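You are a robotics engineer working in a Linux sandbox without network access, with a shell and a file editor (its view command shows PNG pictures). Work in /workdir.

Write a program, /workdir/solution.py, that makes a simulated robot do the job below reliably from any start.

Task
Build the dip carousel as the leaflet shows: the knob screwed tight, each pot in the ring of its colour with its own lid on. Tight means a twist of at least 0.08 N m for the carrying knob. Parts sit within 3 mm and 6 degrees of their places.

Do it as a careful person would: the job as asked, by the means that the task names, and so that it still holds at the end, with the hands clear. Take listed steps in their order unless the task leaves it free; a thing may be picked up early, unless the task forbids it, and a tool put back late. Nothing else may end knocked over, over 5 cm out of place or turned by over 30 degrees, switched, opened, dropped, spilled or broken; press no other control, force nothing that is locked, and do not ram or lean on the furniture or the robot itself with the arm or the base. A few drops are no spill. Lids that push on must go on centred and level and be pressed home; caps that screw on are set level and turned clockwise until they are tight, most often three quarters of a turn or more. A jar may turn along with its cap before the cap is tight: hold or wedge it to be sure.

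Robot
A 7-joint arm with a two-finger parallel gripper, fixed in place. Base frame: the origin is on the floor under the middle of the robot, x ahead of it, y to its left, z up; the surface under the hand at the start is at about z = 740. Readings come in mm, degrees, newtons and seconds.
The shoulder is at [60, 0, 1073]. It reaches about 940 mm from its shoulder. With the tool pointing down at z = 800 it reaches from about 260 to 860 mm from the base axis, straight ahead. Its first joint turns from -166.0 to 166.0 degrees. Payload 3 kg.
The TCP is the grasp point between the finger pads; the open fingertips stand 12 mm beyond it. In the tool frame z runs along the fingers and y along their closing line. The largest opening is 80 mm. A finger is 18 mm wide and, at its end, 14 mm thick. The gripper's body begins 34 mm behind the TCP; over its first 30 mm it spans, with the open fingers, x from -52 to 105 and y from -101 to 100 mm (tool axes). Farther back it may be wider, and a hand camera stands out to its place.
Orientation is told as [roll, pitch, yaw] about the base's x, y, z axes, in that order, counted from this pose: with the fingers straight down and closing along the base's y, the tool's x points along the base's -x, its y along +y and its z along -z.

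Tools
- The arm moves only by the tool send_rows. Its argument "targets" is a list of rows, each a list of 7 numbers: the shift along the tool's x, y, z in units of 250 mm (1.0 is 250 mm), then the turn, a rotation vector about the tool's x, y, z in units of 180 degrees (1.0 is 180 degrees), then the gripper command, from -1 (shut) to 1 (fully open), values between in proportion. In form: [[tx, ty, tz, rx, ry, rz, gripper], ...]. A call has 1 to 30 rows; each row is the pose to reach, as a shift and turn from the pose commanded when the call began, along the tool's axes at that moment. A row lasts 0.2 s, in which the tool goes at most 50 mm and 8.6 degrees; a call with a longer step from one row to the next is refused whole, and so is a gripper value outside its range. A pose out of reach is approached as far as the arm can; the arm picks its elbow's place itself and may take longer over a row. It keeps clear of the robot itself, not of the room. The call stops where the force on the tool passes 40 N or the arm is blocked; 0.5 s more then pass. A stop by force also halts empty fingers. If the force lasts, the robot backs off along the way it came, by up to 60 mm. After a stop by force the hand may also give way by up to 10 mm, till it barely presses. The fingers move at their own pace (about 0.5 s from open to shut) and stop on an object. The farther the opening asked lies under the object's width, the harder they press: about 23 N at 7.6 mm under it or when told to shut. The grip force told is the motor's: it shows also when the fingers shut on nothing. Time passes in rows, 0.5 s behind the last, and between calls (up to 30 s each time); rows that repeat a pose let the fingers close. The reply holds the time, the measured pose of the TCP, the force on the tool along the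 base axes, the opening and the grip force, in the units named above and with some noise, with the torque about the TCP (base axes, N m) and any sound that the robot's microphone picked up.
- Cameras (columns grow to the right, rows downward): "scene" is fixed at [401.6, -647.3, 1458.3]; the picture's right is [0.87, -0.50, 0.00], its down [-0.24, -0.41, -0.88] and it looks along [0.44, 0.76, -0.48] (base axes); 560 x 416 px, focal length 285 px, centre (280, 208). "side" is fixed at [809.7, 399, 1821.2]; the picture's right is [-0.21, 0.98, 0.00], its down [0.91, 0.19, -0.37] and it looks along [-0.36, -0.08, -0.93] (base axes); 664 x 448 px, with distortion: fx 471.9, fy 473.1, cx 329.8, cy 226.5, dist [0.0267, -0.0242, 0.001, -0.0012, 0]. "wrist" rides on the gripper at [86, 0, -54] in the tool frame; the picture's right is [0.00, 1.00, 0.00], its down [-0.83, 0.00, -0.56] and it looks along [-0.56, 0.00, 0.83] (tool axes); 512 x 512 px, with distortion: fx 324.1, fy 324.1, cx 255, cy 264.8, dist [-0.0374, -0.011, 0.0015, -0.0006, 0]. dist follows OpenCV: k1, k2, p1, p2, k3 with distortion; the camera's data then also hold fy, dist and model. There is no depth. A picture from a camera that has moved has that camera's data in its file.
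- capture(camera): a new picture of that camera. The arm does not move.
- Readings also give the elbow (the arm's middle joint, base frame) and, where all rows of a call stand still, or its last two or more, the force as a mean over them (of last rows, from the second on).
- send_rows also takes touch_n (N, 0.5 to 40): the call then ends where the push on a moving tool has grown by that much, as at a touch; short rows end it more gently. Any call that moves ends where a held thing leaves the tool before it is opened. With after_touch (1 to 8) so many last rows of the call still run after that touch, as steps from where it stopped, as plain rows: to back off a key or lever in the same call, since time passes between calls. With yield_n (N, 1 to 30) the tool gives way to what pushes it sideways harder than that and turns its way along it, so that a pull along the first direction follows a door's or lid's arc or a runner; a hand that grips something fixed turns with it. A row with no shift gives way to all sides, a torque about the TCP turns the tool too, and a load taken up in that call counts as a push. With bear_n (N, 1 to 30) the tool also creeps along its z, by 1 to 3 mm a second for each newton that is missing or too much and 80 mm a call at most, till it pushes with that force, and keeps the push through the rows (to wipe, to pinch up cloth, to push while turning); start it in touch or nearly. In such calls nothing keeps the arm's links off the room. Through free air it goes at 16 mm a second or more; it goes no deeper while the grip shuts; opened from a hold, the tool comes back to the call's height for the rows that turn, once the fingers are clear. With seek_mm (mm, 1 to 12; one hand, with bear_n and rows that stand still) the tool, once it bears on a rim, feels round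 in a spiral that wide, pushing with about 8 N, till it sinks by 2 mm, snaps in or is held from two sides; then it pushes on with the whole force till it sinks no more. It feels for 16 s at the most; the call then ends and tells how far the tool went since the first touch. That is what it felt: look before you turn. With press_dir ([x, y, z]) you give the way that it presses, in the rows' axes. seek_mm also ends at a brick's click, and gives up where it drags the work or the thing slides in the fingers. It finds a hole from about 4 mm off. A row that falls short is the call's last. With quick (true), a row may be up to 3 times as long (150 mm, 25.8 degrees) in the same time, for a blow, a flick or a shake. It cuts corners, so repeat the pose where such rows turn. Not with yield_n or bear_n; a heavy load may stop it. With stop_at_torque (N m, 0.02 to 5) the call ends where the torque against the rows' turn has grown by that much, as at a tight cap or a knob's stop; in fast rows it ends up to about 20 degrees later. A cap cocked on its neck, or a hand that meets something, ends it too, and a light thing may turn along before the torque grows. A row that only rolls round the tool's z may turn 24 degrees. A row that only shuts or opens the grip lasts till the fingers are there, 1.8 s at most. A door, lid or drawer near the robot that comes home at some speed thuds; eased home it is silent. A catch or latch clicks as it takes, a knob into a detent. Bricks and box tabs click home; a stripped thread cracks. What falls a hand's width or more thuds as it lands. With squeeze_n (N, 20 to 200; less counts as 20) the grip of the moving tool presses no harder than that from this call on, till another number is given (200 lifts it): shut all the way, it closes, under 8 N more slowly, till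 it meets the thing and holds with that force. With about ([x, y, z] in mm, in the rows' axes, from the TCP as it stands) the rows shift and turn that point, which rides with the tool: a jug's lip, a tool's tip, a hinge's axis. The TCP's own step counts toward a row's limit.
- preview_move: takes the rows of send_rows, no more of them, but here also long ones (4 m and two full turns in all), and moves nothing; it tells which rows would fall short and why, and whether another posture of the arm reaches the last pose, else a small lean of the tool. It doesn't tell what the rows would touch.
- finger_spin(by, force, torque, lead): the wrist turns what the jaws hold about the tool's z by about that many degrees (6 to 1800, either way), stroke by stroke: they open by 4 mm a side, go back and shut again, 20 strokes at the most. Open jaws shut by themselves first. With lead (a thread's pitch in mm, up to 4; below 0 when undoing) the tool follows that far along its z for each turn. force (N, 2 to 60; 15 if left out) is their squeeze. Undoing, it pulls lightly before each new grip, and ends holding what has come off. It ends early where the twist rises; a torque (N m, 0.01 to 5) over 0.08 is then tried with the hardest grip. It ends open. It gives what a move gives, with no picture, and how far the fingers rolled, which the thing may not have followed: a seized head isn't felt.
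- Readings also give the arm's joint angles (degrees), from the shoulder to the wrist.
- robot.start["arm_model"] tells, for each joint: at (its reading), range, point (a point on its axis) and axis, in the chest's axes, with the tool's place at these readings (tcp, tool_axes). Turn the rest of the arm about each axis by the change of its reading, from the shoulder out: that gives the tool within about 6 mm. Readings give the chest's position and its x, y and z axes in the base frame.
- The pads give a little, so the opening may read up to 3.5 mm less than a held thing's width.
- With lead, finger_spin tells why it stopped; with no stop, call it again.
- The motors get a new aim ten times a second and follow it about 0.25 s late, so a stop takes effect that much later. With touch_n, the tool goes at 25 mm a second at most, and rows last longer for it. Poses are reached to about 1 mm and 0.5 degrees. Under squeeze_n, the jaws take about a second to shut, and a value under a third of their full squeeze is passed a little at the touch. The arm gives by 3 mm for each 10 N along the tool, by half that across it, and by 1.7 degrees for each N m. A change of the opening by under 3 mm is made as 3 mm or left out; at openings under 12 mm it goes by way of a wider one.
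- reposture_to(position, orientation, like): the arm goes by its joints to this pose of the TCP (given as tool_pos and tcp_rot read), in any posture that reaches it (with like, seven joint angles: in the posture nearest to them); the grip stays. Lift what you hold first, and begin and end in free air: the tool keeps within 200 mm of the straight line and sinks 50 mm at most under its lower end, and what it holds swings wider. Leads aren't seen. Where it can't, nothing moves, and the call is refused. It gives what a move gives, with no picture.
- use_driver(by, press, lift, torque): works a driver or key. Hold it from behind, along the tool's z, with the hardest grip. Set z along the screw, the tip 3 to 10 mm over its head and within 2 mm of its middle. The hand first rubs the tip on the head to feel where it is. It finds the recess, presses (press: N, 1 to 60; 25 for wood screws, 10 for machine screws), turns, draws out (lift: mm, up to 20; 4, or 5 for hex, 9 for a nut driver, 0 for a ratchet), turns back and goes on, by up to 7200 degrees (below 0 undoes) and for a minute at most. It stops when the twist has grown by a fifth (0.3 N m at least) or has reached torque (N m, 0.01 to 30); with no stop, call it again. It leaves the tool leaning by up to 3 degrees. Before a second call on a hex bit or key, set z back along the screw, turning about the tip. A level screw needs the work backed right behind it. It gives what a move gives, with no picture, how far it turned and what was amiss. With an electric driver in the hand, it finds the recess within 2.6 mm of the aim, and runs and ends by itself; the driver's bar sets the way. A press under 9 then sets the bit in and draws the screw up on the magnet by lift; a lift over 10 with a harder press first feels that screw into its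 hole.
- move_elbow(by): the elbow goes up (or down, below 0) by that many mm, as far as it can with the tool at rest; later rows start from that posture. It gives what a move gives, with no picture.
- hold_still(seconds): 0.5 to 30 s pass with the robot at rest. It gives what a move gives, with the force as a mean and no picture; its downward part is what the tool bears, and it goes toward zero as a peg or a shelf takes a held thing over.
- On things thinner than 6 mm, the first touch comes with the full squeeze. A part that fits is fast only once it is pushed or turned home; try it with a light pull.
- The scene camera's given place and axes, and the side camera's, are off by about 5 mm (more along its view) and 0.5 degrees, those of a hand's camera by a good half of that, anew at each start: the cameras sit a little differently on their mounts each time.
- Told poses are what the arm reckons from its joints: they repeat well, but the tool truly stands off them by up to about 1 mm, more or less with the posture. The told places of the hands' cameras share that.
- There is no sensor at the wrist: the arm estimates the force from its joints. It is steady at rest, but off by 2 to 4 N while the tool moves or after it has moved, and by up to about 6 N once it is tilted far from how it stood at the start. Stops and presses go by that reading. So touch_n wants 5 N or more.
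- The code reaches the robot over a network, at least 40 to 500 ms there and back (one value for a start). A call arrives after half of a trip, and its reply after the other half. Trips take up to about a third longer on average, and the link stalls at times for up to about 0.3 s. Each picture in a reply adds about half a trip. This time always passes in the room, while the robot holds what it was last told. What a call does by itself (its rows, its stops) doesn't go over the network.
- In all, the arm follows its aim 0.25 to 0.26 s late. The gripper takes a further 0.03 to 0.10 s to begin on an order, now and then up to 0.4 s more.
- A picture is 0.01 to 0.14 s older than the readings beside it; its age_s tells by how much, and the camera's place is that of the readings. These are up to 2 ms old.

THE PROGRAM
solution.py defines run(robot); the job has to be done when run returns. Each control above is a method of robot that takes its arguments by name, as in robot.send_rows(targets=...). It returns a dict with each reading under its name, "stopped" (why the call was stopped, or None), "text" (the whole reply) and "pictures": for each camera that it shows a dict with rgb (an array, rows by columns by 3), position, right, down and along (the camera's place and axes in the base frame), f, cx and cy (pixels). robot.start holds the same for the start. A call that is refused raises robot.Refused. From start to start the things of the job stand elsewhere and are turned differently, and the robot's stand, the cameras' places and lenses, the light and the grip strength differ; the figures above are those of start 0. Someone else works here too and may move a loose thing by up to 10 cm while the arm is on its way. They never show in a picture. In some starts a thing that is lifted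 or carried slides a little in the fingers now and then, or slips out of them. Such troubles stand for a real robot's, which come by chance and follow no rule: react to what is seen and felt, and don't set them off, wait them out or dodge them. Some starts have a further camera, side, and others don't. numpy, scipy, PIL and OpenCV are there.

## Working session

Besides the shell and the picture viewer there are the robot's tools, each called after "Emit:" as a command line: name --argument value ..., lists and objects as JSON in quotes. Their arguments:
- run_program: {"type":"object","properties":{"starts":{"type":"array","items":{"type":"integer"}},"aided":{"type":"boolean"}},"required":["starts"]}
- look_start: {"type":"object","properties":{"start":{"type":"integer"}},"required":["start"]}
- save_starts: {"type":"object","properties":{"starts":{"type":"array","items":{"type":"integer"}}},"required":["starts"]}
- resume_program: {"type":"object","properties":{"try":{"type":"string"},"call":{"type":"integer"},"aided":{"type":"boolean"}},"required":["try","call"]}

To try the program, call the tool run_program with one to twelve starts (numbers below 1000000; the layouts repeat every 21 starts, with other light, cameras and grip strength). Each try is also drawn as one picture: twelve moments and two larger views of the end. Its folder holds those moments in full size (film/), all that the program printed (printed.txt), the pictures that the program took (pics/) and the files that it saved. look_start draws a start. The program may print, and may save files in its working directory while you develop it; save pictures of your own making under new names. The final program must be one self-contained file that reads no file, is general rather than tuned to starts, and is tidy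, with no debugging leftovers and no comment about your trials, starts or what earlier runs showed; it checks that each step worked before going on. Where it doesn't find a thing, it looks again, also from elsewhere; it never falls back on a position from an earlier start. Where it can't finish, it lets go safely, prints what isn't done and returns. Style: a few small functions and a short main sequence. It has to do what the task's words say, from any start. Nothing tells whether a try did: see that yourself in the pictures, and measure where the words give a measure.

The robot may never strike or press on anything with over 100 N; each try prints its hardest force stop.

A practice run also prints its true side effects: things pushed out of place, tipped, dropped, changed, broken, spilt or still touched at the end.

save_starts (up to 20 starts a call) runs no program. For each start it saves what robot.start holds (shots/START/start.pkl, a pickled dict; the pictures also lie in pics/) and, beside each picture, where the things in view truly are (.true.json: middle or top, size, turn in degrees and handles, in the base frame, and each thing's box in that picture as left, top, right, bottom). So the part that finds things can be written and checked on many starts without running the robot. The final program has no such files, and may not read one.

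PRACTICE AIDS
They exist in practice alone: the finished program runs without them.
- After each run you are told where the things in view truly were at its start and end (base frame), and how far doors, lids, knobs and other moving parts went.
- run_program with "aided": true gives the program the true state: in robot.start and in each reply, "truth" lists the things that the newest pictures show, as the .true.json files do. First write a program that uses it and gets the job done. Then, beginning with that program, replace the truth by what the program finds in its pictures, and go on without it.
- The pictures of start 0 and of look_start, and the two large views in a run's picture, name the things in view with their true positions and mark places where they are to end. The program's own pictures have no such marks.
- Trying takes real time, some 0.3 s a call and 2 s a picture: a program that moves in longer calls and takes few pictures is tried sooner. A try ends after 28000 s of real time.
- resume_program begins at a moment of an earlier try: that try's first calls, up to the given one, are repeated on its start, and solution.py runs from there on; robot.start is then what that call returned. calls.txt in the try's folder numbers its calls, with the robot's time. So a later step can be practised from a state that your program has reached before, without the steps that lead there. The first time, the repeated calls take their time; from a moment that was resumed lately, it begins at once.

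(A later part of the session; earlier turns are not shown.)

```bash
cd /workdir && ls && cat build.sh && wc -l src/* && cat src/10_head.py src/20_arm.py src/30_parts.py
```

```text
build.sh
common.py
dev.py
exp
geo.py
geo1.py
mont.py
par.pkl
pics
runs
shots
show.py
solution.py
src
start0
t1.py
t10.py
t11.py
t12.py
t2.py
t3.py
t4.py
t5.py
t6.py
t7.py
t8.py
t9.py
v
#!/bin/bash
# ./build.sh dev | final
cd /workdir
if [ "$1" = final ]; then cat src/*.py | grep -v '#dbg$' > solution.py; else cat src/*.py exp/devtail.py > solution.py; fi
python -c "import ast;ast.parse(open('/workdir/solution.py').read())" && wc -l solution.py
   53 src/10_head.py
  148 src/20_arm.py
  158 src/30_parts.py
  321 src/40_vision.py
   51 src/50_room.py
  148 src/55_plan.py
  341 src/60_job.py
 1220 total
"""Builds the dip carousel: bearing, turntable, spacer, dish and knob on the rod, then pots and lids.

Lengths are in mm and angles in degrees. Everything is found with the wrist camera, by fitting
the parts' outlines to the edges in its pictures.
"""
from contextlib import suppress
from dataclasses import dataclass, field, replace
from functools import lru_cache
from itertools import combinations_with_replacement

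import cv2
import numpy as np
from scipy import ndimage
from scipy.optimize import linear_sum_assignment
from scipy.spatial.transform import Rotation

TABLE = 740.0
UP = np.array([0.0, 0.0, 1.0])


class Setback(Exception):
    """A step did not work out; it may be tried again."""


def turn(axes, degrees):
    return Rotation.from_euler(axes, degrees, degrees=True).as_matrix()


def unit(v):
    return v / np.maximum(np.linalg.norm(v, axis=-1, keepdims=True), 1e-9)


def heading(degrees):
    return np.array([np.cos(np.radians(degrees)), np.sin(np.radians(degrees)), 0.0])


def bearing_of(v):
    return np.degrees(np.arctan2(v[1], v[0]))


def wrap(degrees, middle=0.0):
    return (degrees - middle + 180) % 360 - 180 + middle


def at_height(point, z):
    return np.array([point[0], point[1], z], float)


def circle(radius, z=0.0):
    angle = np.radians(np.arange(0, 360, 5))
    return np.stack([radius * np.cos(angle), radius * np.sin(angle), 0 * angle + z], 1)


# ---------------------------------------------------------------- the arm

SHOULDER = np.array([60.0, 0.0, 1073.0])
UPPER_ARM, FOREARM, WRIST_BACK, WRIST_ASIDE = 326.6, 392.8, 207.0, 88.0
LONGEST = 714.0   # from the shoulder to the wrist
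TOOL_DOWN = np.diag([-1.0, 1.0, -1.0])


def azimuth(point):
    return bearing_of(point - SHOULDER)


def radius_of(point):
    return np.linalg.norm((point - SHOULDER)[:2])


def polar(radius, angle, z):
    return at_height(SHOULDER + radius * heading(angle), z)


@lru_cache(maxsize=4096)
def tool_axes(yaw, tilt):
    return turn("yz", [tilt, yaw]) @ TOOL_DOWN


@dataclass(frozen=True)
class Pose:
    """A pose of the tool with level jaws; a positive tilt raises the camera's side."""
    pos: np.ndarray
    yaw: float
    tilt: float

    @property
    def axes(self):
        return tool_axes(self.yaw, self.tilt)

    def at(self, z):
        return replace(self, pos=at_height(self.pos, z))

    def raised(self, dz):
        return self.at(self.pos[2] + dz)

    def posture(self):
        """Estimate, with the elbow up: the wrist's centre, the forearm's direction, the stretch, joints 6 and 7."""
        along = self.axes[:, 2]
        hub = self.pos - WRIST_BACK * along
        forearm, spans = unit(hub - SHOULDER), []
        for _ in range(3):
            aside = -unit(forearm - (forearm @ along) * along)
            wrist = hub + WRIST_ASIDE * aside
            span = np.linalg.norm(wrist - SHOULDER)
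            spans.append(span)
            bend = np.arccos(min((FOREARM**2 + span**2 - UPPER_ARM**2) / (2 * FOREARM * span), 1))
            pitch = np.arcsin((wrist[2] - SHOULDER[2]) / span) - bend - np.radians(12.1)
            forearm = np.cos(pitch) * heading(azimuth(wrist)) + np.sin(pitch) * UP
        joint6 = np.degrees(np.arccos(forearm @ along)) * np.sign(aside @ (SHOULDER - hub))
        return wrist, forearm, spans[0], joint6, wrap(-bearing_of(aside @ self.axes), -45)

    def within_reach(self):
        """The pose, drawn towards the shoulder as far as the arm's length demands."""
        pose = self
        while pose.posture()[2] > LONGEST:
            pose = replace(pose, pos=pose.pos - 2 * heading(azimuth(pose.pos)))
        return pose

    def unwound(self):
        """The same pose, its yaw counted so that turning to it keeps joint 7 in its range."""
        return replace(self, yaw=wrap(self.yaw, azimuth(self.pos) - self.posture()[4]))


def sweep(start, goal, step=30.0):
    """Poses from start to goal, in an arc round the shoulder."""
    far = max(abs(wrap(goal.yaw - start.yaw)), abs(goal.tilt - start.tilt)) > 12 or \
        np.linalg.norm((goal.pos - start.pos)[:2]) > 50
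    goal = goal.unwound() if far else replace(goal, yaw=wrap(goal.yaw, start.yaw))
    ends = np.array([[radius_of(p.pos), azimuth(p.pos), p.pos[2], p.yaw, p.tilt] for p in (start, goal)])
    change = ends[1] - ends[0]
    length = np.linalg.norm([change[0], np.radians(change[1]) * ends[:, 0].max(), change[2]])
    count = int(max(length / step, np.hypot(*change[3:]) / 6)) + 1
    poses = [Pose(polar(*row[:3]), *row[3:]) for row in np.linspace(*ends, count + 1)[1:]]
    return [pose.within_reach() for pose in poses] if far or length > 60 else poses


class Arm:
    """Moves the tool through poses given in the base frame."""

    def __init__(self, robot):
        self.robot = robot
        self.opening = 80.0
        self.note(robot.start)

    def note(self, reply, aim=None):
        """Takes in a reply. The commanded pose is the last aim, drawn towards the measured pose."""
        self.reply = reply
        self.pos = np.array(reply["tool_pos"], float)
        self.axes = turn("xyz", reply["tcp_rot"]) @ TOOL_DOWN
        self.width = reply["width"]
        pos, self.aim_axes = self.pos, self.axes
        if aim is not None and not reply["stopped"]:
            miss = Rotation.from_matrix(aim.axes.T @ self.axes).as_rotvec()
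            if np.linalg.norm(self.pos - aim.pos) < 2.5 and np.linalg.norm(miss) < 0.025:
                pos = aim.pos + 0.3 * (self.pos - aim.pos)
                self.aim_axes = aim.axes @ Rotation.from_rotvec(0.3 * miss).as_matrix()
        yaw = wrap(bearing_of(self.aim_axes[:, 1]) - 90, azimuth(pos) - reply["joint angles"][6])
        self.pose = Pose(pos, yaw, np.degrees(np.arctan2(self.aim_axes[2, 0], -self.aim_axes[2, 2])))

    def follow(self, poses, **options):
        """Runs through the poses, one row each. Returns False where the arm was stopped or fell short."""
        for first in range(0, len(poses), 24):
            batch = poses[first:first + 24]
            rows = [[*(self.aim_axes.T @ (pose.pos - self.pose.pos) / 250),
                     *(Rotation.from_matrix(self.aim_axes.T @ pose.axes).as_rotvec() / np.pi),
                     self.opening / 40 - 1] for pose in batch]
            self.note(self.robot.send_rows(targets=np.array(rows).tolist(), **options), batch[-1])
            skew = Rotation.from_matrix(self.axes.T @ batch[-1].axes).magnitude()
            if self.reply["stopped"] or np.linalg.norm(self.pos - batch[-1].pos) > 6 or skew > 0.05:
                return False
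        return True

    def move(self, *goals, step=30.0):
        poses = [self.pose]
        for goal in goals:
            poses += sweep(poses[-1], goal, step)
        if not self.follow(poses[1:] + poses[-1:]):
            raise Setback(f"the arm did not get to its pose ({self.reply['stopped'] or 'out of reach'})")

    def feel(self, goal, force, step=4.0, **options):
        """Moves slowly towards the goal. Returns True where the tool met something on the way."""
        return not self.follow(sweep(self.pose, goal, step), touch_n=force, **options)

    def jaws(self, opening):
        self.opening = float(np.clip(opening, 0, 80))
        self.follow([self.pose] * 2)

    def rise(self, z):
        if self.pos[2] < z - 2:
            self.move(self.pose.at(z))

    def unwind(self, height):
        """Brings the shoulder back to its usual posture where it has twisted itself."""
        if abs(self.reply["joint angles"][2]) > 55:
            angle = azimuth(self.pos)
            self.rise(height)
            self.move(Pose(polar(450, angle, height), angle + 45, 0))
            self.note(self.robot.reposture_to(position=self.pos.tolist(), orientation=self.reply["tcp_rot"],
                                              like=[angle, -10, 0, 135, 0, 55, -45]))


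# ---------------------------------------------------------------- the parts


@dataclass(frozen=True)
class Shape:
    """A solid of revolution. Heights count from its underside, along its axis."""
    profile: tuple   # corners (radius, height) of its cross-section
    rims: tuple      # the corners that show as edges in a picture
    drums: tuple     # cylinders (radius, from, to) that enclose it
    waist: tuple     # where the jaws take it: (radius, height of the grasp point)

    @property
    def radius(self):
        return max(r for r, _ in self.profile)

    @property
    def height(self):
        return max(z for _, z in self.profile)


SHAPES = {
    "foot": Shape(((0, 0), (80, 0), (80, 23), (77, 26), (4, 26), (4, 131), (2.8, 132), (0, 132)),
                  (1, 2, 3, 4, 5), ((80, 0, 26), (4, 26, 132)), (4, 80)),
    "bearing": Shape(((4.6, 0), (21.9, 0), (21.9, 14), (4.6, 14)),
                     (0, 1, 2, 3), ((22, 0, 14),), (22, 14)),
    "turntable": Shape(((4.4, 0), (103.7, 0), (103.7, 9), (14.9, 9), (14.9, 26), (4.4, 26)),
                       (1, 2, 3, 4, 5), ((104, 0, 9), (15, 9, 26)), (15, 23)),
    "ring": Shape(((26.5, 0), (30.3, 0), (30.3, 8), (26.5, 8)),
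                  (0, 1, 2, 3), ((30.5, 0, 8),), (30.5, 8)),
    "spacer": Shape(((4.4, 0), (12.9, 0), (12.9, 50), (4.4, 50)),
                    (0, 1, 2, 3), ((13, 0, 50),), (13, 42)),
    "dish": Shape(((5.2, 0), (29.7, 0), (32.9, 14), (29.8, 14), (27.2, 4.3), (5.2, 4.3)),
                  (0, 1, 2, 3, 4, 5), ((33, 0, 14),), (33, 14)),
    "knob": Shape(((4.8, 0), (10.8, 0), (10.8, 13.2), (15.8, 22), (15.8, 34.2), (10.1, 39), (0, 39), (0, 16),
                   (4.8, 16)), (0, 1, 2, 3, 4, 5), ((11, 0, 13), (16, 13, 39)), (16, 29)),
    "pot": Shape(((0, 0), (24, 0), (24, 44), (21.6, 44), (21.6, 3), (0, 3)),
                 (1, 2, 3), ((24, 0, 44),), (24, 40)),
    "lid": Shape(((0, 0), (20, 0), (20, 6), (25, 6), (25, 9.2), (7, 14.4), (7, 26.8), (5, 29.4), (0, 29.4)),
                 (1, 3, 4, 5, 7), ((25, 0, 13.5), (7, 13.5, 29.4)), (7, 28)),
}
COLOURS = ("red", "yellow", "green", "blue", "purple")
HUES = {"red": 0, "brown": 19, "yellow": 50, "green": 135, "blue": 219, "purple": 264}
FINISHES = {"foot": None, "bearing": ("grey",), "turntable": ("yellow",), "spacer": ("grey",), "dish": ("grey",),
            "knob": ("brown",), "pot": COLOURS, "lid": COLOURS}
RING_CIRCLE = 70.0


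@dataclass
class Part:
    kind: str
    pos: np.ndarray                                      # the middle of its underside
    axis: np.ndarray = field(default_factory=UP.copy)
    colour: str = ""
    support: float = 0.0                                 # the share of its outline that the pictures show

    @property
    def name(self):
        return f"{self.colour} {self.kind}".strip()

    @property
    def shape(self):
        return SHAPES[self.kind]

    @property
    def centre(self):
        return self.pos + self.axis * self.shape.height / 2

    @property
    def lean(self):
        return np.degrees(np.arccos(np.clip(self.axis[2], -1, 1)))

    @property
    def frame(self):
        return turn("yz", [self.lean, bearing_of(self.axis)])

    def carried(self, pos, axes):
        """The part in the base frame, where it is given in the frame of a tool at pos with these axes."""
        return replace(self, pos=pos + axes @ self.pos, axis=axes @ self.axis)

    def seen_from(self, pos, axes):
        """The part in the frame of a tool at pos with these axes."""
        return replace(self, pos=(self.pos - pos) @ axes, axis=self.axis @ axes)

    def overlaps(self, other):
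        apart = np.abs(self.centre - other.centre)
        return (np.linalg.norm(apart[:2]) < 0.8 * (self.shape.radius + other.shape.radius)
                and self.columns()[0, 3] < other.columns()[0, 4] - 2)

    def columns(self):
        """Upright cylinders (x, y, radius, bottom, top) that enclose the part."""
        level, rise = np.linalg.norm(self.axis[:2]), abs(self.axis[2])
        rows = []
        for radius, low, high in self.shape.drums:
            half = (high - low) / 2
            x, y, z = self.pos + self.axis * (low + half)
            wide = min(np.hypot(radius, half), radius + half * level)
            tall = half * rise + radius * level
            rows.append((x, y, wide, z - tall, z + tall))
        if self.kind == "turntable":
            rows.append((*self.pos[:2], RING_CIRCLE + 30.5, self.pos[2], self.pos[2] + 17))
        return np.array(rows)


def resting(kind, centre, axis, level):
    """A part that lies on a level surface with its axis as given."""
    shape = SHAPES[kind]
    lowest = min(z * axis[2] - r * np.linalg.norm(axis[:2]) for r, z in shape.profile)
    return Part(kind, at_height(centre - axis * shape.height / 2, level - lowest), axis)


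def columns_of(parts):
    return np.concatenate([part.columns() for part in parts] + [np.zeros((0, 5))])


def in_solid(profile, radius, z):
    inside = np.zeros(radius.shape, bool)
    for (r0, z0), (r1, z1) in zip(profile, profile[1:] + profile[:1]):
        if z0 != z1:
            inside ^= ((z0 > z) != (z1 > z)) & (radius < r0 + (z - z0) * (r1 - r0) / (z1 - z0))
    return inside


def outline(part, eye):
    """Points and tangents of the part's rims and flanks, as far as they can be seen from the eye."""
    profile, frame = part.shape.profile, part.frame
    eye = (eye - part.pos) @ frame
    points, tangents = [], []
    for radius, z in (profile[i] for i in part.shape.rims):
        angle = np.linspace(0, 2 * np.pi, int(np.clip(2.5 * radius, 14, 90)), endpoint=False)
        points.append(np.stack([radius * np.cos(angle), radius * np.sin(angle), 0 * angle + z], 1))
        tangents.append(np.stack([-np.sin(angle), np.cos(angle), 0 * angle], 1))
    for (r0, z0), (r1, z1) in zip(profile, profile[1:]):
        if z1 - z0 < 4:
            continue
        cosine = (r0 + (r1 - r0) / (z1 - z0) * (eye[2] - z0)) / max(np.linalg.norm(eye[:2]), 1e-6)
        for side in (-1, 1) if abs(cosine) < 0.8 else ():
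            out = heading(bearing_of(eye) + side * np.degrees(np.arccos(cosine)))
            count = int((z1 - z0) / 3)
            edge = out * (r1 - r0) + UP * (z1 - z0)
            points.append(out * r0 + UP * z0 + (np.arange(count)[:, None] + 0.5) / count * edge)
            tangents.append(np.tile(unit(edge), (count, 1)))
    points, tangents = np.concatenate(points), np.concatenate(tangents)
    rays = points[:, None] + unit(eye - points)[:, None] * np.geomspace(0.8, 100, 24)[:, None]
    seen = ~in_solid(profile, np.hypot(rays[..., 0], rays[..., 1]) + 0.1, rays[..., 2]).any(1)
    return points[seen] @ frame.T + part.pos, tangents[seen] @ frame.T


def hidden(points, eye, columns):
    """Which points have one of the upright cylinders between them and the eye."""
    rise = np.maximum(eye[2] - points[:, 2:], 1e-6)
    first = np.clip((columns[:, 3] - points[:, 2:]) / rise, 0, 1)
    last = np.clip((columns[:, 4] - 1 - points[:, 2:]) / rise, 0, 1)
    way = (eye - points)[:, None, :2]
    gap = columns[:, :2] - points[:, None, :2]
    nearest = np.clip((gap * way).sum(2) / np.maximum((way * way).sum(2), 1e-6), first, last)
    return ((np.linalg.norm(gap - nearest[..., None] * way, axis=2) < columns[:, 2]) & (last > first)).any(1)
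```

```bash
cd /workdir && cat src/40_vision.py src/50_room.py
```

```text
# ---------------------------------------------------------------- seeing

NO_COLUMNS = np.zeros((0, 5))
CLEAR = 0.3   # the least support with which a part counts as seen


class Camera:
    """The wrist camera: its told place on the tool, and what is learnt about it from the foot."""

    def __init__(self, picture, arm):
        self.place = (np.array(picture["position"]) - arm.pos) @ arm.axes
        axes = np.stack([picture["right"], picture["down"], picture["along"]], 1)
        self.axes = Rotation.from_matrix(arm.axes.T @ axes).as_matrix()
        self.mount = np.zeros(6)   # shift and turn against its told place
        self.white = np.zeros(3)   # the marble's colour, as logarithms


def finger_boxes(opening):
    """The fingers as boxes (low corner, high corner) in the tool frame."""
    half = opening / 2
    right = [((-9.5, half, -9), (9.5, half + 14.5, 12)),
             ((-10.5, half + 8, -19), (10.5, half + 21, -9)),
             ((-11, half + 10, -35), (11, half + 27, -19))]
    return right + [((a[0], -b[1], a[2]), (b[0], -a[1], b[2])) for a, b in right]


def box_points(low, high, spacing=np.inf):
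    """A lattice of points on the faces of a box, corners included."""
    ticks = [np.linspace(a, b, int((b - a) / spacing) + 2) for a, b in zip(low, high)]
    points = np.stack(np.meshgrid(*ticks), -1).reshape(-1, 3)
    return points[(np.isclose(points, low) | np.isclose(points, high)).any(1)]


class View:
    """One wrist picture without distortion."""

    def __init__(self, picture, arm, camera):
        self.camera = camera
        self.told_eye, self.told_axes = arm.pos + arm.axes @ camera.place, arm.axes @ camera.axes
        self.lens = np.array([[picture["f"], 0, picture["cx"]],
                              [0, picture.get("fy", picture["f"]), picture["cy"]], [0, 0, 1]])
        rgb = np.asarray(picture["rgb"], np.float32)
        size = rgb.shape[1::-1]
        maps = cv2.initUndistortRectifyMap(self.lens, np.array(picture.get("dist", [0.0] * 5), float), None,
                                           self.lens, size, cv2.CV_32FC1)
        straight = cv2.remap(rgb, *maps, cv2.INTER_CUBIC, borderMode=cv2.BORDER_REPLICATE)
        self.rgb = cv2.GaussianBlur(np.clip(straight, 0, 255), (0, 0), 0.7)
        self.grain = float(np.median(np.linalg.norm(self.rgb[:, 2:] - self.rgb[:, :-2], axis=2)))
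        self.valid = np.zeros(rgb.shape[:2], np.uint8)
        self.valid[3:-3, 3:-3] = 1
        margin = 1.0 if camera.mount.any() else 4.0
        for low, high in finger_boxes(arm.width):
            corners = box_points(np.subtract(low, margin), np.add(high, margin))
            self.paint(self.valid, corners @ arm.axes.T + arm.pos, 0)

    @property
    def eye(self):
        return self.told_eye + self.told_axes @ self.camera.mount[:3]

    @property
    def axes(self):
        return self.told_axes @ cv2.Rodrigues(self.camera.mount[3:])[0]

    def project(self, points):
        rays = (points - self.eye) @ self.axes @ self.lens.T
        return rays[..., :2] / np.maximum(rays[..., 2:], 1e-3)

    def paint(self, image, points, value):
        """Fills the convex hull of the points' pictures."""
        if ((points - self.eye) @ self.axes[:, 2]).min() > 5:
            cv2.fillConvexPoly(image, cv2.convexHull(np.round(self.project(points)).astype(np.int32)), value)

    def shows(self, pixels):
        column, row = np.clip(np.round(pixels), 0, np.array(self.valid.shape[::-1]) - 1).astype(int).T
        return self.valid[row, column] > 0

    def frames(self, part):
        """Whether some of the part may be in the picture."""
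        ray = (part.centre - self.eye) @ self.axes
        return ray[2] > 0 and np.abs(ray[:2]).max() < 0.8 * ray[2] + 1.3 * part.shape.radius

    def sample(self, pixels):
        pixels = pixels.astype(np.float32)
        return cv2.remap(self.rgb, pixels[..., 0], pixels[..., 1], cv2.INTER_LINEAR)

    def onto(self, image, grid, z):
        """The image as it lies on the level plane at height z."""
        plane = np.array([[grid.cell, 0, grid.corner[0]], [0, grid.cell, grid.corner[1]], [0, 0, z]], float)
        plane[:, 2] -= self.eye
        mapping = self.lens @ self.axes.T @ plane
        flat = cv2.warpPerspective(image, mapping, grid.size, flags=cv2.INTER_LINEAR | cv2.WARP_INVERSE_MAP)
        depth = mapping[2, 0] * np.arange(grid.size[0]) + mapping[2, 1] * np.arange(grid.size[1])[:, None]
        flat[depth + mapping[2, 2] < 1] = 0
        return flat

    def edges(self, part, reach, blockers):
        """For each point of the outline: its normal in the picture, the way to the edge there, and its clarity."""
        points, tangents = outline(part, self.eye)
        pixels = self.project(points)
        keep = self.shows(pixels) & ~hidden(points, self.eye, blockers)
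        if keep.sum() < 8:
            return None
        points, pixels = points[keep], pixels[keep]
        along = unit(self.project(points + 0.1 * tangents[keep]) - pixels)
        normals = along[:, ::-1] * [1, -1]
        steps = np.arange(-reach - 1.5, reach + 1.6, 0.5)
        across = pixels[:, None] + normals[:, None] * steps[:, None]
        ahead, behind = self.sample(across + along[:, None]), self.sample(across - along[:, None])
        values = (ahead + behind + self.sample(across)) / 3
        slope = np.linalg.norm(values[:, 4:] - values[:, :-4], axis=2)
        skew = np.linalg.norm(ahead - behind, axis=2)[:, 2:-2]
        floor = 1.5 * self.grain + 0.06 * values.mean((1, 2))[:, None]
        clarity = slope**2 / (slope**2 + 4 * skew**2 + floor**2)
        peaks = (slope[:, 1:-1] >= slope[:, 2:]) & (slope[:, 1:-1] > slope[:, :-2])
        merit = peaks * clarity[:, 1:-1] * np.exp(-(steps[3:-3] / reach)**2)
        rows, best = np.arange(len(points)), merit.argmax(1)
        left, middle, right = (slope[rows, best + i] for i in range(3))
        offsets = steps[3:-3][best] + 0.25 * np.clip((left - right) / np.minimum(left - 2 * middle + right, -1e-6), -1, 1)
        return points, normals, offsets, clarity[rows, best + 1] * peaks[rows, best]


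@dataclass
class Grid:
    """A raster over the table; columns run along x and rows along y."""
    corner: np.ndarray
    size: tuple
    cell: float

    @staticmethod
    def around(centre, half, cell):
        count = int(2 * half / cell) + 1
        return Grid(np.array(centre[:2]) - half, (count, count), cell)

    def point(self, column, row, z):
        return at_height(self.corner + self.cell * np.array([column, row]), z)


def fit(views, part, freedom, reaches=(5, 3, 2), blockers=NO_COLUMNS, frame=np.eye(3), calibrate=False):
    """The part moved so that its outline meets the pictures' edges.

    freedom: how far it is expected to be off, in shifts along and turns about the axes of `frame`.
    With calibrate, the camera's mount is corrected too.
    """
    part = replace(part)
    views = [view for view in views if view.frames(part)]
    spread = np.array([*freedom[:3], *np.radians(freedom[3:]), *np.multiply([4, 4, 4, 0.01, 0.01, 0.01], calibrate)])
    moved = np.zeros(12)
    for reach in reaches:
        rows, offsets, weights = [], [], []
        for view in views:
            found = view.edges(part, reach, blockers)
            if found is None:
                continue
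            points, normals, offset, clarity = found
            local = (points - view.eye) @ view.axes
            slope = np.c_[normals, -(normals * local[:, :2]).sum(1) / local[:, 2]] * view.lens[0, 0] / local[:, 2:]
            pull = slope @ view.axes.T
            rows.append(np.c_[pull @ frame, np.cross(points - part.centre, pull) @ frame,
                              -slope, -np.cross(local, slope)])
            offsets.append(offset)
            weights.append(clarity**2)
        if not rows:
            break
        rows, offsets, weights = np.concatenate(rows) * spread, np.concatenate(offsets), np.concatenate(weights)
        step = np.zeros(12)
        for scale in (reach, reach / 2, reach / 4, reach / 4):
            weight = 0.3 * weights / (1 + ((offsets - rows @ step) / scale)**2)**2
            step = np.linalg.solve((rows.T * weight) @ rows + np.eye(12), rows.T @ (weight * offsets) - moved)
        moved += step
        step = step * spread
        centre = part.centre + frame @ step[:3]
        part.axis = Rotation.from_rotvec(frame @ step[3:6]).apply(part.axis)
        part.pos = centre - part.axis * part.shape.height / 2
        views[0].camera.mount += step[6:]
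    part.support = support(views, part, blockers)
    return part


def support(views, part, blockers=NO_COLUMNS):
    """The share of the part's outline at which the pictures have an edge."""
    found = [edges for edges in (view.edges(part, 1.5, blockers) for view in views) if edges is not None]
    hits = [clarity * np.exp(-(offsets / 1.5)**2) for _, _, offsets, clarity in found]
    return float(sum(hit.sum() for hit in hits) / (sum(len(hit) for hit in hits) + 10))


def colours_at(views, points, blockers=NO_COLUMNS):
    """The logarithms of the colours in which the views show the points."""
    colours = [np.zeros((0, 3))]
    for view in views:
        pixels = view.project(points)
        keep = view.shows(pixels) & ~hidden(points, view.eye, blockers)
        if keep.any():
            colours.append(np.log(view.sample(pixels[None, keep])[0] + 8))
    return np.concatenate(colours)


def chroma(colours):
    """Colours without their brightness: the direction is the hue, the length its strength."""
    return colours @ np.array([[1, 0], [-0.5, 0.866], [-0.5, -0.866]], np.float32)


def tint_of(views, part, blockers=NO_COLUMNS):
    profile = np.array(part.shape.profile, float)
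    middles = [(r, z) for r, z in (profile + np.roll(profile, -1, 0)) / 2 if r > part.shape.radius / 2]
    points = np.concatenate([circle(r, z)[::3] for r, z in middles]) @ part.frame.T + part.pos
    colours = colours_at(views, points, blockers)
    return np.median(chroma(colours - views[0].camera.white), 0) if len(colours) else np.zeros(2)


def colour_of(views, part, blockers=NO_COLUMNS):
    """The name of the part's colour: one of HUES, or "grey"."""
    tint = tint_of(views, part, blockers)
    if np.linalg.norm(tint) < 0.15:
        return "grey"
    names = HUES if part.kind == "knob" else COLOURS
    return min(names, key=lambda name: abs(wrap(HUES[name] - bearing_of(tint))))


def edge_field(views, grid, z):
    """On the plane at height z: the doubled direction of the edges, weighted by how well the views agree."""
    total, count = np.zeros((*grid.size[::-1], 2), np.float32), np.full(grid.size[::-1], 0.3, np.float32)
    for view in views:
        valid = cv2.erode(view.onto(view.valid, grid, z), np.ones((3, 3), np.uint8))
        x, y, wide, tall = cv2.boundingRect(valid)
        if not wide:
            continue
        window = Grid(grid.corner + grid.cell * np.array([x, y]), (wide, tall), grid.cell)
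        blur = 0.4 * grid.cell * view.lens[0, 0] / (view.eye[2] - z)
        flat = view.onto(np.log(cv2.GaussianBlur(view.rgb, (0, 0), blur) + 20), window, z)
        dx, dy = (cv2.Sobel(flat, -1, *order, scale=0.25) for order in ((1, 0), (0, 1)))
        xx, yy, xy = (np.einsum("ijk,ijk->ij", a, b) for a, b in ((dx, dx), (dy, dy), (dx, dy)))
        crop = np.s_[y:y + tall, x:x + wide]
        total[crop] += np.stack([xx - yy, 2 * xy], -1) * (valid[crop] / (xx + yy + 0.01))[..., None]
        count[crop] += valid[crop]
    return total / count[..., None]


def silhouette(part):
    """The part's contour as seen from above, as a closed polygon at one height."""
    rims = [part.shape.profile[i] for i in part.shape.rims]
    if abs(part.axis[2]) > 0.5:
        radius, z = max(rims, key=lambda rim: (rim[0], rim[1] * part.axis[2]))
        return circle(radius) + part.pos + z * part.axis
    across = unit(np.cross(UP, part.axis))
    return part.pos + np.array([z * part.axis + side * r * across for side in (1, -1) for r, z in rims[::side]])


def matches(views, grid, model, fields):
    """Scores and copies of the model at the places where its silhouette meets the edges."""
    model = replace(model, pos=model.pos - at_height(model.centre, 0))
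    polygon = silhouette(model)
    z = round(polygon[:, 2].mean())
    if z not in fields:
        fields[z] = edge_field(views, grid, z)
    half = int(np.abs(polygon[:, :2]).max() / grid.cell) + 2
    kernel = np.zeros((2 * half + 1, 2 * half + 1, 2), np.float32)
    for start, end in zip(polygon, np.roll(polygon, -1, 0)):
        side = np.linalg.norm(end - start)
        cells = np.round(np.linspace(start, end, int(side) + 1, endpoint=False) / grid.cell + half).astype(int)
        np.add.at(kernel, (cells[:, 1], cells[:, 0]), -heading(2 * bearing_of(end - start))[:2] * side / len(cells))
    kernel /= np.linalg.norm(kernel, axis=2).sum()
    score = sum(cv2.filter2D(np.ascontiguousarray(fields[z][..., i]), -1, kernel[..., i]) for i in (0, 1))
    rows, columns = np.nonzero((score == cv2.dilate(score, np.ones((7, 7), np.uint8))) & (score > 0.2))
    return [(score[row, column], replace(model, pos=model.pos + grid.point(column, row, 0)))
            for row, column in zip(rows, columns)]


def likeliest(scored, count):
    return [part for _, part in sorted(scored, key=lambda pair: -pair[0])[:count]]


def clearest(parts):
    return max(parts, key=lambda part: part.support)


def refind(views, part, span, freedom, blockers=NO_COLUMNS):
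    """The part, looked for within span of its last place."""
    grid = Grid.around(part.centre, span + part.shape.radius + 8, 1.5)
    near = [(score, guess) for score, guess in matches(views, grid, part, {})
            if np.linalg.norm(guess.centre - part.centre) < span]
    return clearest(fit(views, guess, freedom, (6, 4, 3, 2), blockers) for guess in [part] + likeliest(near, 3))


def candidates(views, grid, stances, level, blockers):
    """For each stance (kind, lean), the likeliest places, fitted and with their colour checked."""
    fields, found = {}, []
    for kind, lean in stances:
        lying = lean % 180 > 0
        models = [resting(kind, np.zeros(3), turn("yz", [lean, angle]) @ UP, level)
                  for angle in (range(0, 360, 20) if lying else [0])]
        for part in likeliest([pair for model in models for pair in matches(views, grid, model, fields)], 24):
            colour = colour_of(views, part, blockers)
            if FINISHES[kind] is None or colour in FINISHES[kind]:
                part.colour = colour if FINISHES[kind] is COLOURS else ""
                found.append(fit(views, part, (5, 5, 0, 0, 0, 15 * lying), blockers=blockers))
    return found


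def detect(views, grid, stances, level=TABLE, fixed=()):
    """The parts that the views show in the given stances, by name; of rivals, the clearest is taken."""
    parts = {}
    for part in sorted(candidates(views, grid, stances, level, columns_of(fixed)), key=lambda part: -part.support):
        if part.support > CLEAR and not any(part.overlaps(other) for other in [*fixed, *parts.values()]):
            parts.setdefault(part.name, part)
    return parts


def find_rings(views, centre, blockers):
    """The turntable's five rings by colour; centre is the middle of the face that they stand on."""
    def rings(angle):
        return [Part("ring", centre + RING_CIRCLE * heading(angle + 72 * i)) for i in range(5)]

    angle = max(np.arange(0, 72, 1.2), key=lambda a: sum(support(views, ring, blockers) for ring in rings(a)))
    found = [fit(views, ring, (1.5, 1.5, 1.5, 0, 0, 0), (3, 2), blockers) for ring in rings(angle)]
    angles = [wrap(bearing_of(ring.pos - centre) - 72 * i, angle) for i, ring in enumerate(found)]
    angle = np.average(angles, weights=[ring.support**2 + 1e-6 for ring in found])
    hues = np.array([bearing_of(tint_of(views, ring, blockers)) for ring in found])
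    _, order = linear_sum_assignment(np.abs(wrap(np.array([HUES[c] for c in COLOURS])[:, None] - hues)))
    return {colour: replace(rings(angle)[i], colour=colour, support=found[i].support) for colour, i in zip(COLOURS, order)}


# ---------------------------------------------------------------- room to move

LOOKOUT = 1060.0   # the height from which the table is surveyed


def large_patches(mask, width, area):
    labels, _ = ndimage.label(ndimage.binary_opening(mask, np.ones((width, width))))
    return (np.bincount(labels.ravel())[labels] > area) & (labels > 0)


def bare(view, table_colour):
    """Where a view shows nothing but the table."""
    shade = np.log(cv2.GaussianBlur(view.rgb, (0, 0), 1.2) + 8) - table_colour
    bright = shade.mean(2)
    plain = ((np.linalg.norm(chroma(shade), axis=2) < 0.045) & (bright > -0.7) & (bright < 0.5)
             & (np.hypot(*np.gradient(bright)) < 0.03) & (view.valid > 0))
    return 255 * ndimage.binary_dilation(large_patches(plain, 5, 2500)).astype(np.uint8)


class Clutter:
    """What stands on the table besides the parts: the space that no view shows to be empty."""

    def __init__(self, views, parts, foot):
        self.grid = grid = Grid.around(foot.pos, 760, 8.0)
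        table_colour = np.median(colours_at(views, np.r_[circle(110), circle(135)] + foot.pos), 0)
        levels = np.arange(TABLE, LOOKOUT - 50, grid.cell)
        empty = np.zeros((len(levels), *grid.size), bool)
        for view in views:
            mask = bare(view, table_colour)
            empty |= np.array([view.onto(mask, grid, z) > 200 for z in levels])
        heights = ndimage.grey_opening(np.cumprod(~empty, 0).sum(0), 2) * self.past_edge(empty[0])
        places = grid.corner + grid.cell * np.indices(grid.size).T
        for x, y, radius, _, top in columns_of(parts):
            gap = np.linalg.norm(places - [x, y], axis=2) - radius
            heights[(gap < 12) | ((gap < 60) & (TABLE + grid.cell * heights < top + 12))] = 0
        self.heights = heights
        solid = np.arange(len(levels) + 14)[:, None, None] < heights
        self.distances = ndimage.distance_transform_edt(~solid) - ndimage.distance_transform_edt(solid)

    def past_edge(self, table):
        """The cells that lie beyond the table's near edge, as seen from the robot."""
        table = ndimage.binary_erosion(large_patches(table, 4, 2500))
        robot = ((SHOULDER[:2] - self.grid.corner) / self.grid.cell)[::-1]
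        return np.any([ndimage.affine_transform(table, [share, share], robot * (1 - share), order=0)
                       for share in np.linspace(0.3, 1, 50)], 0)

    def clearance(self, points):
        cells = np.moveaxis(points - self.grid.point(0, 0, TABLE), -1, 0)[::-1] / self.grid.cell
        return self.grid.cell * ndimage.map_coordinates(self.distances, cells, order=1, mode="nearest")
```

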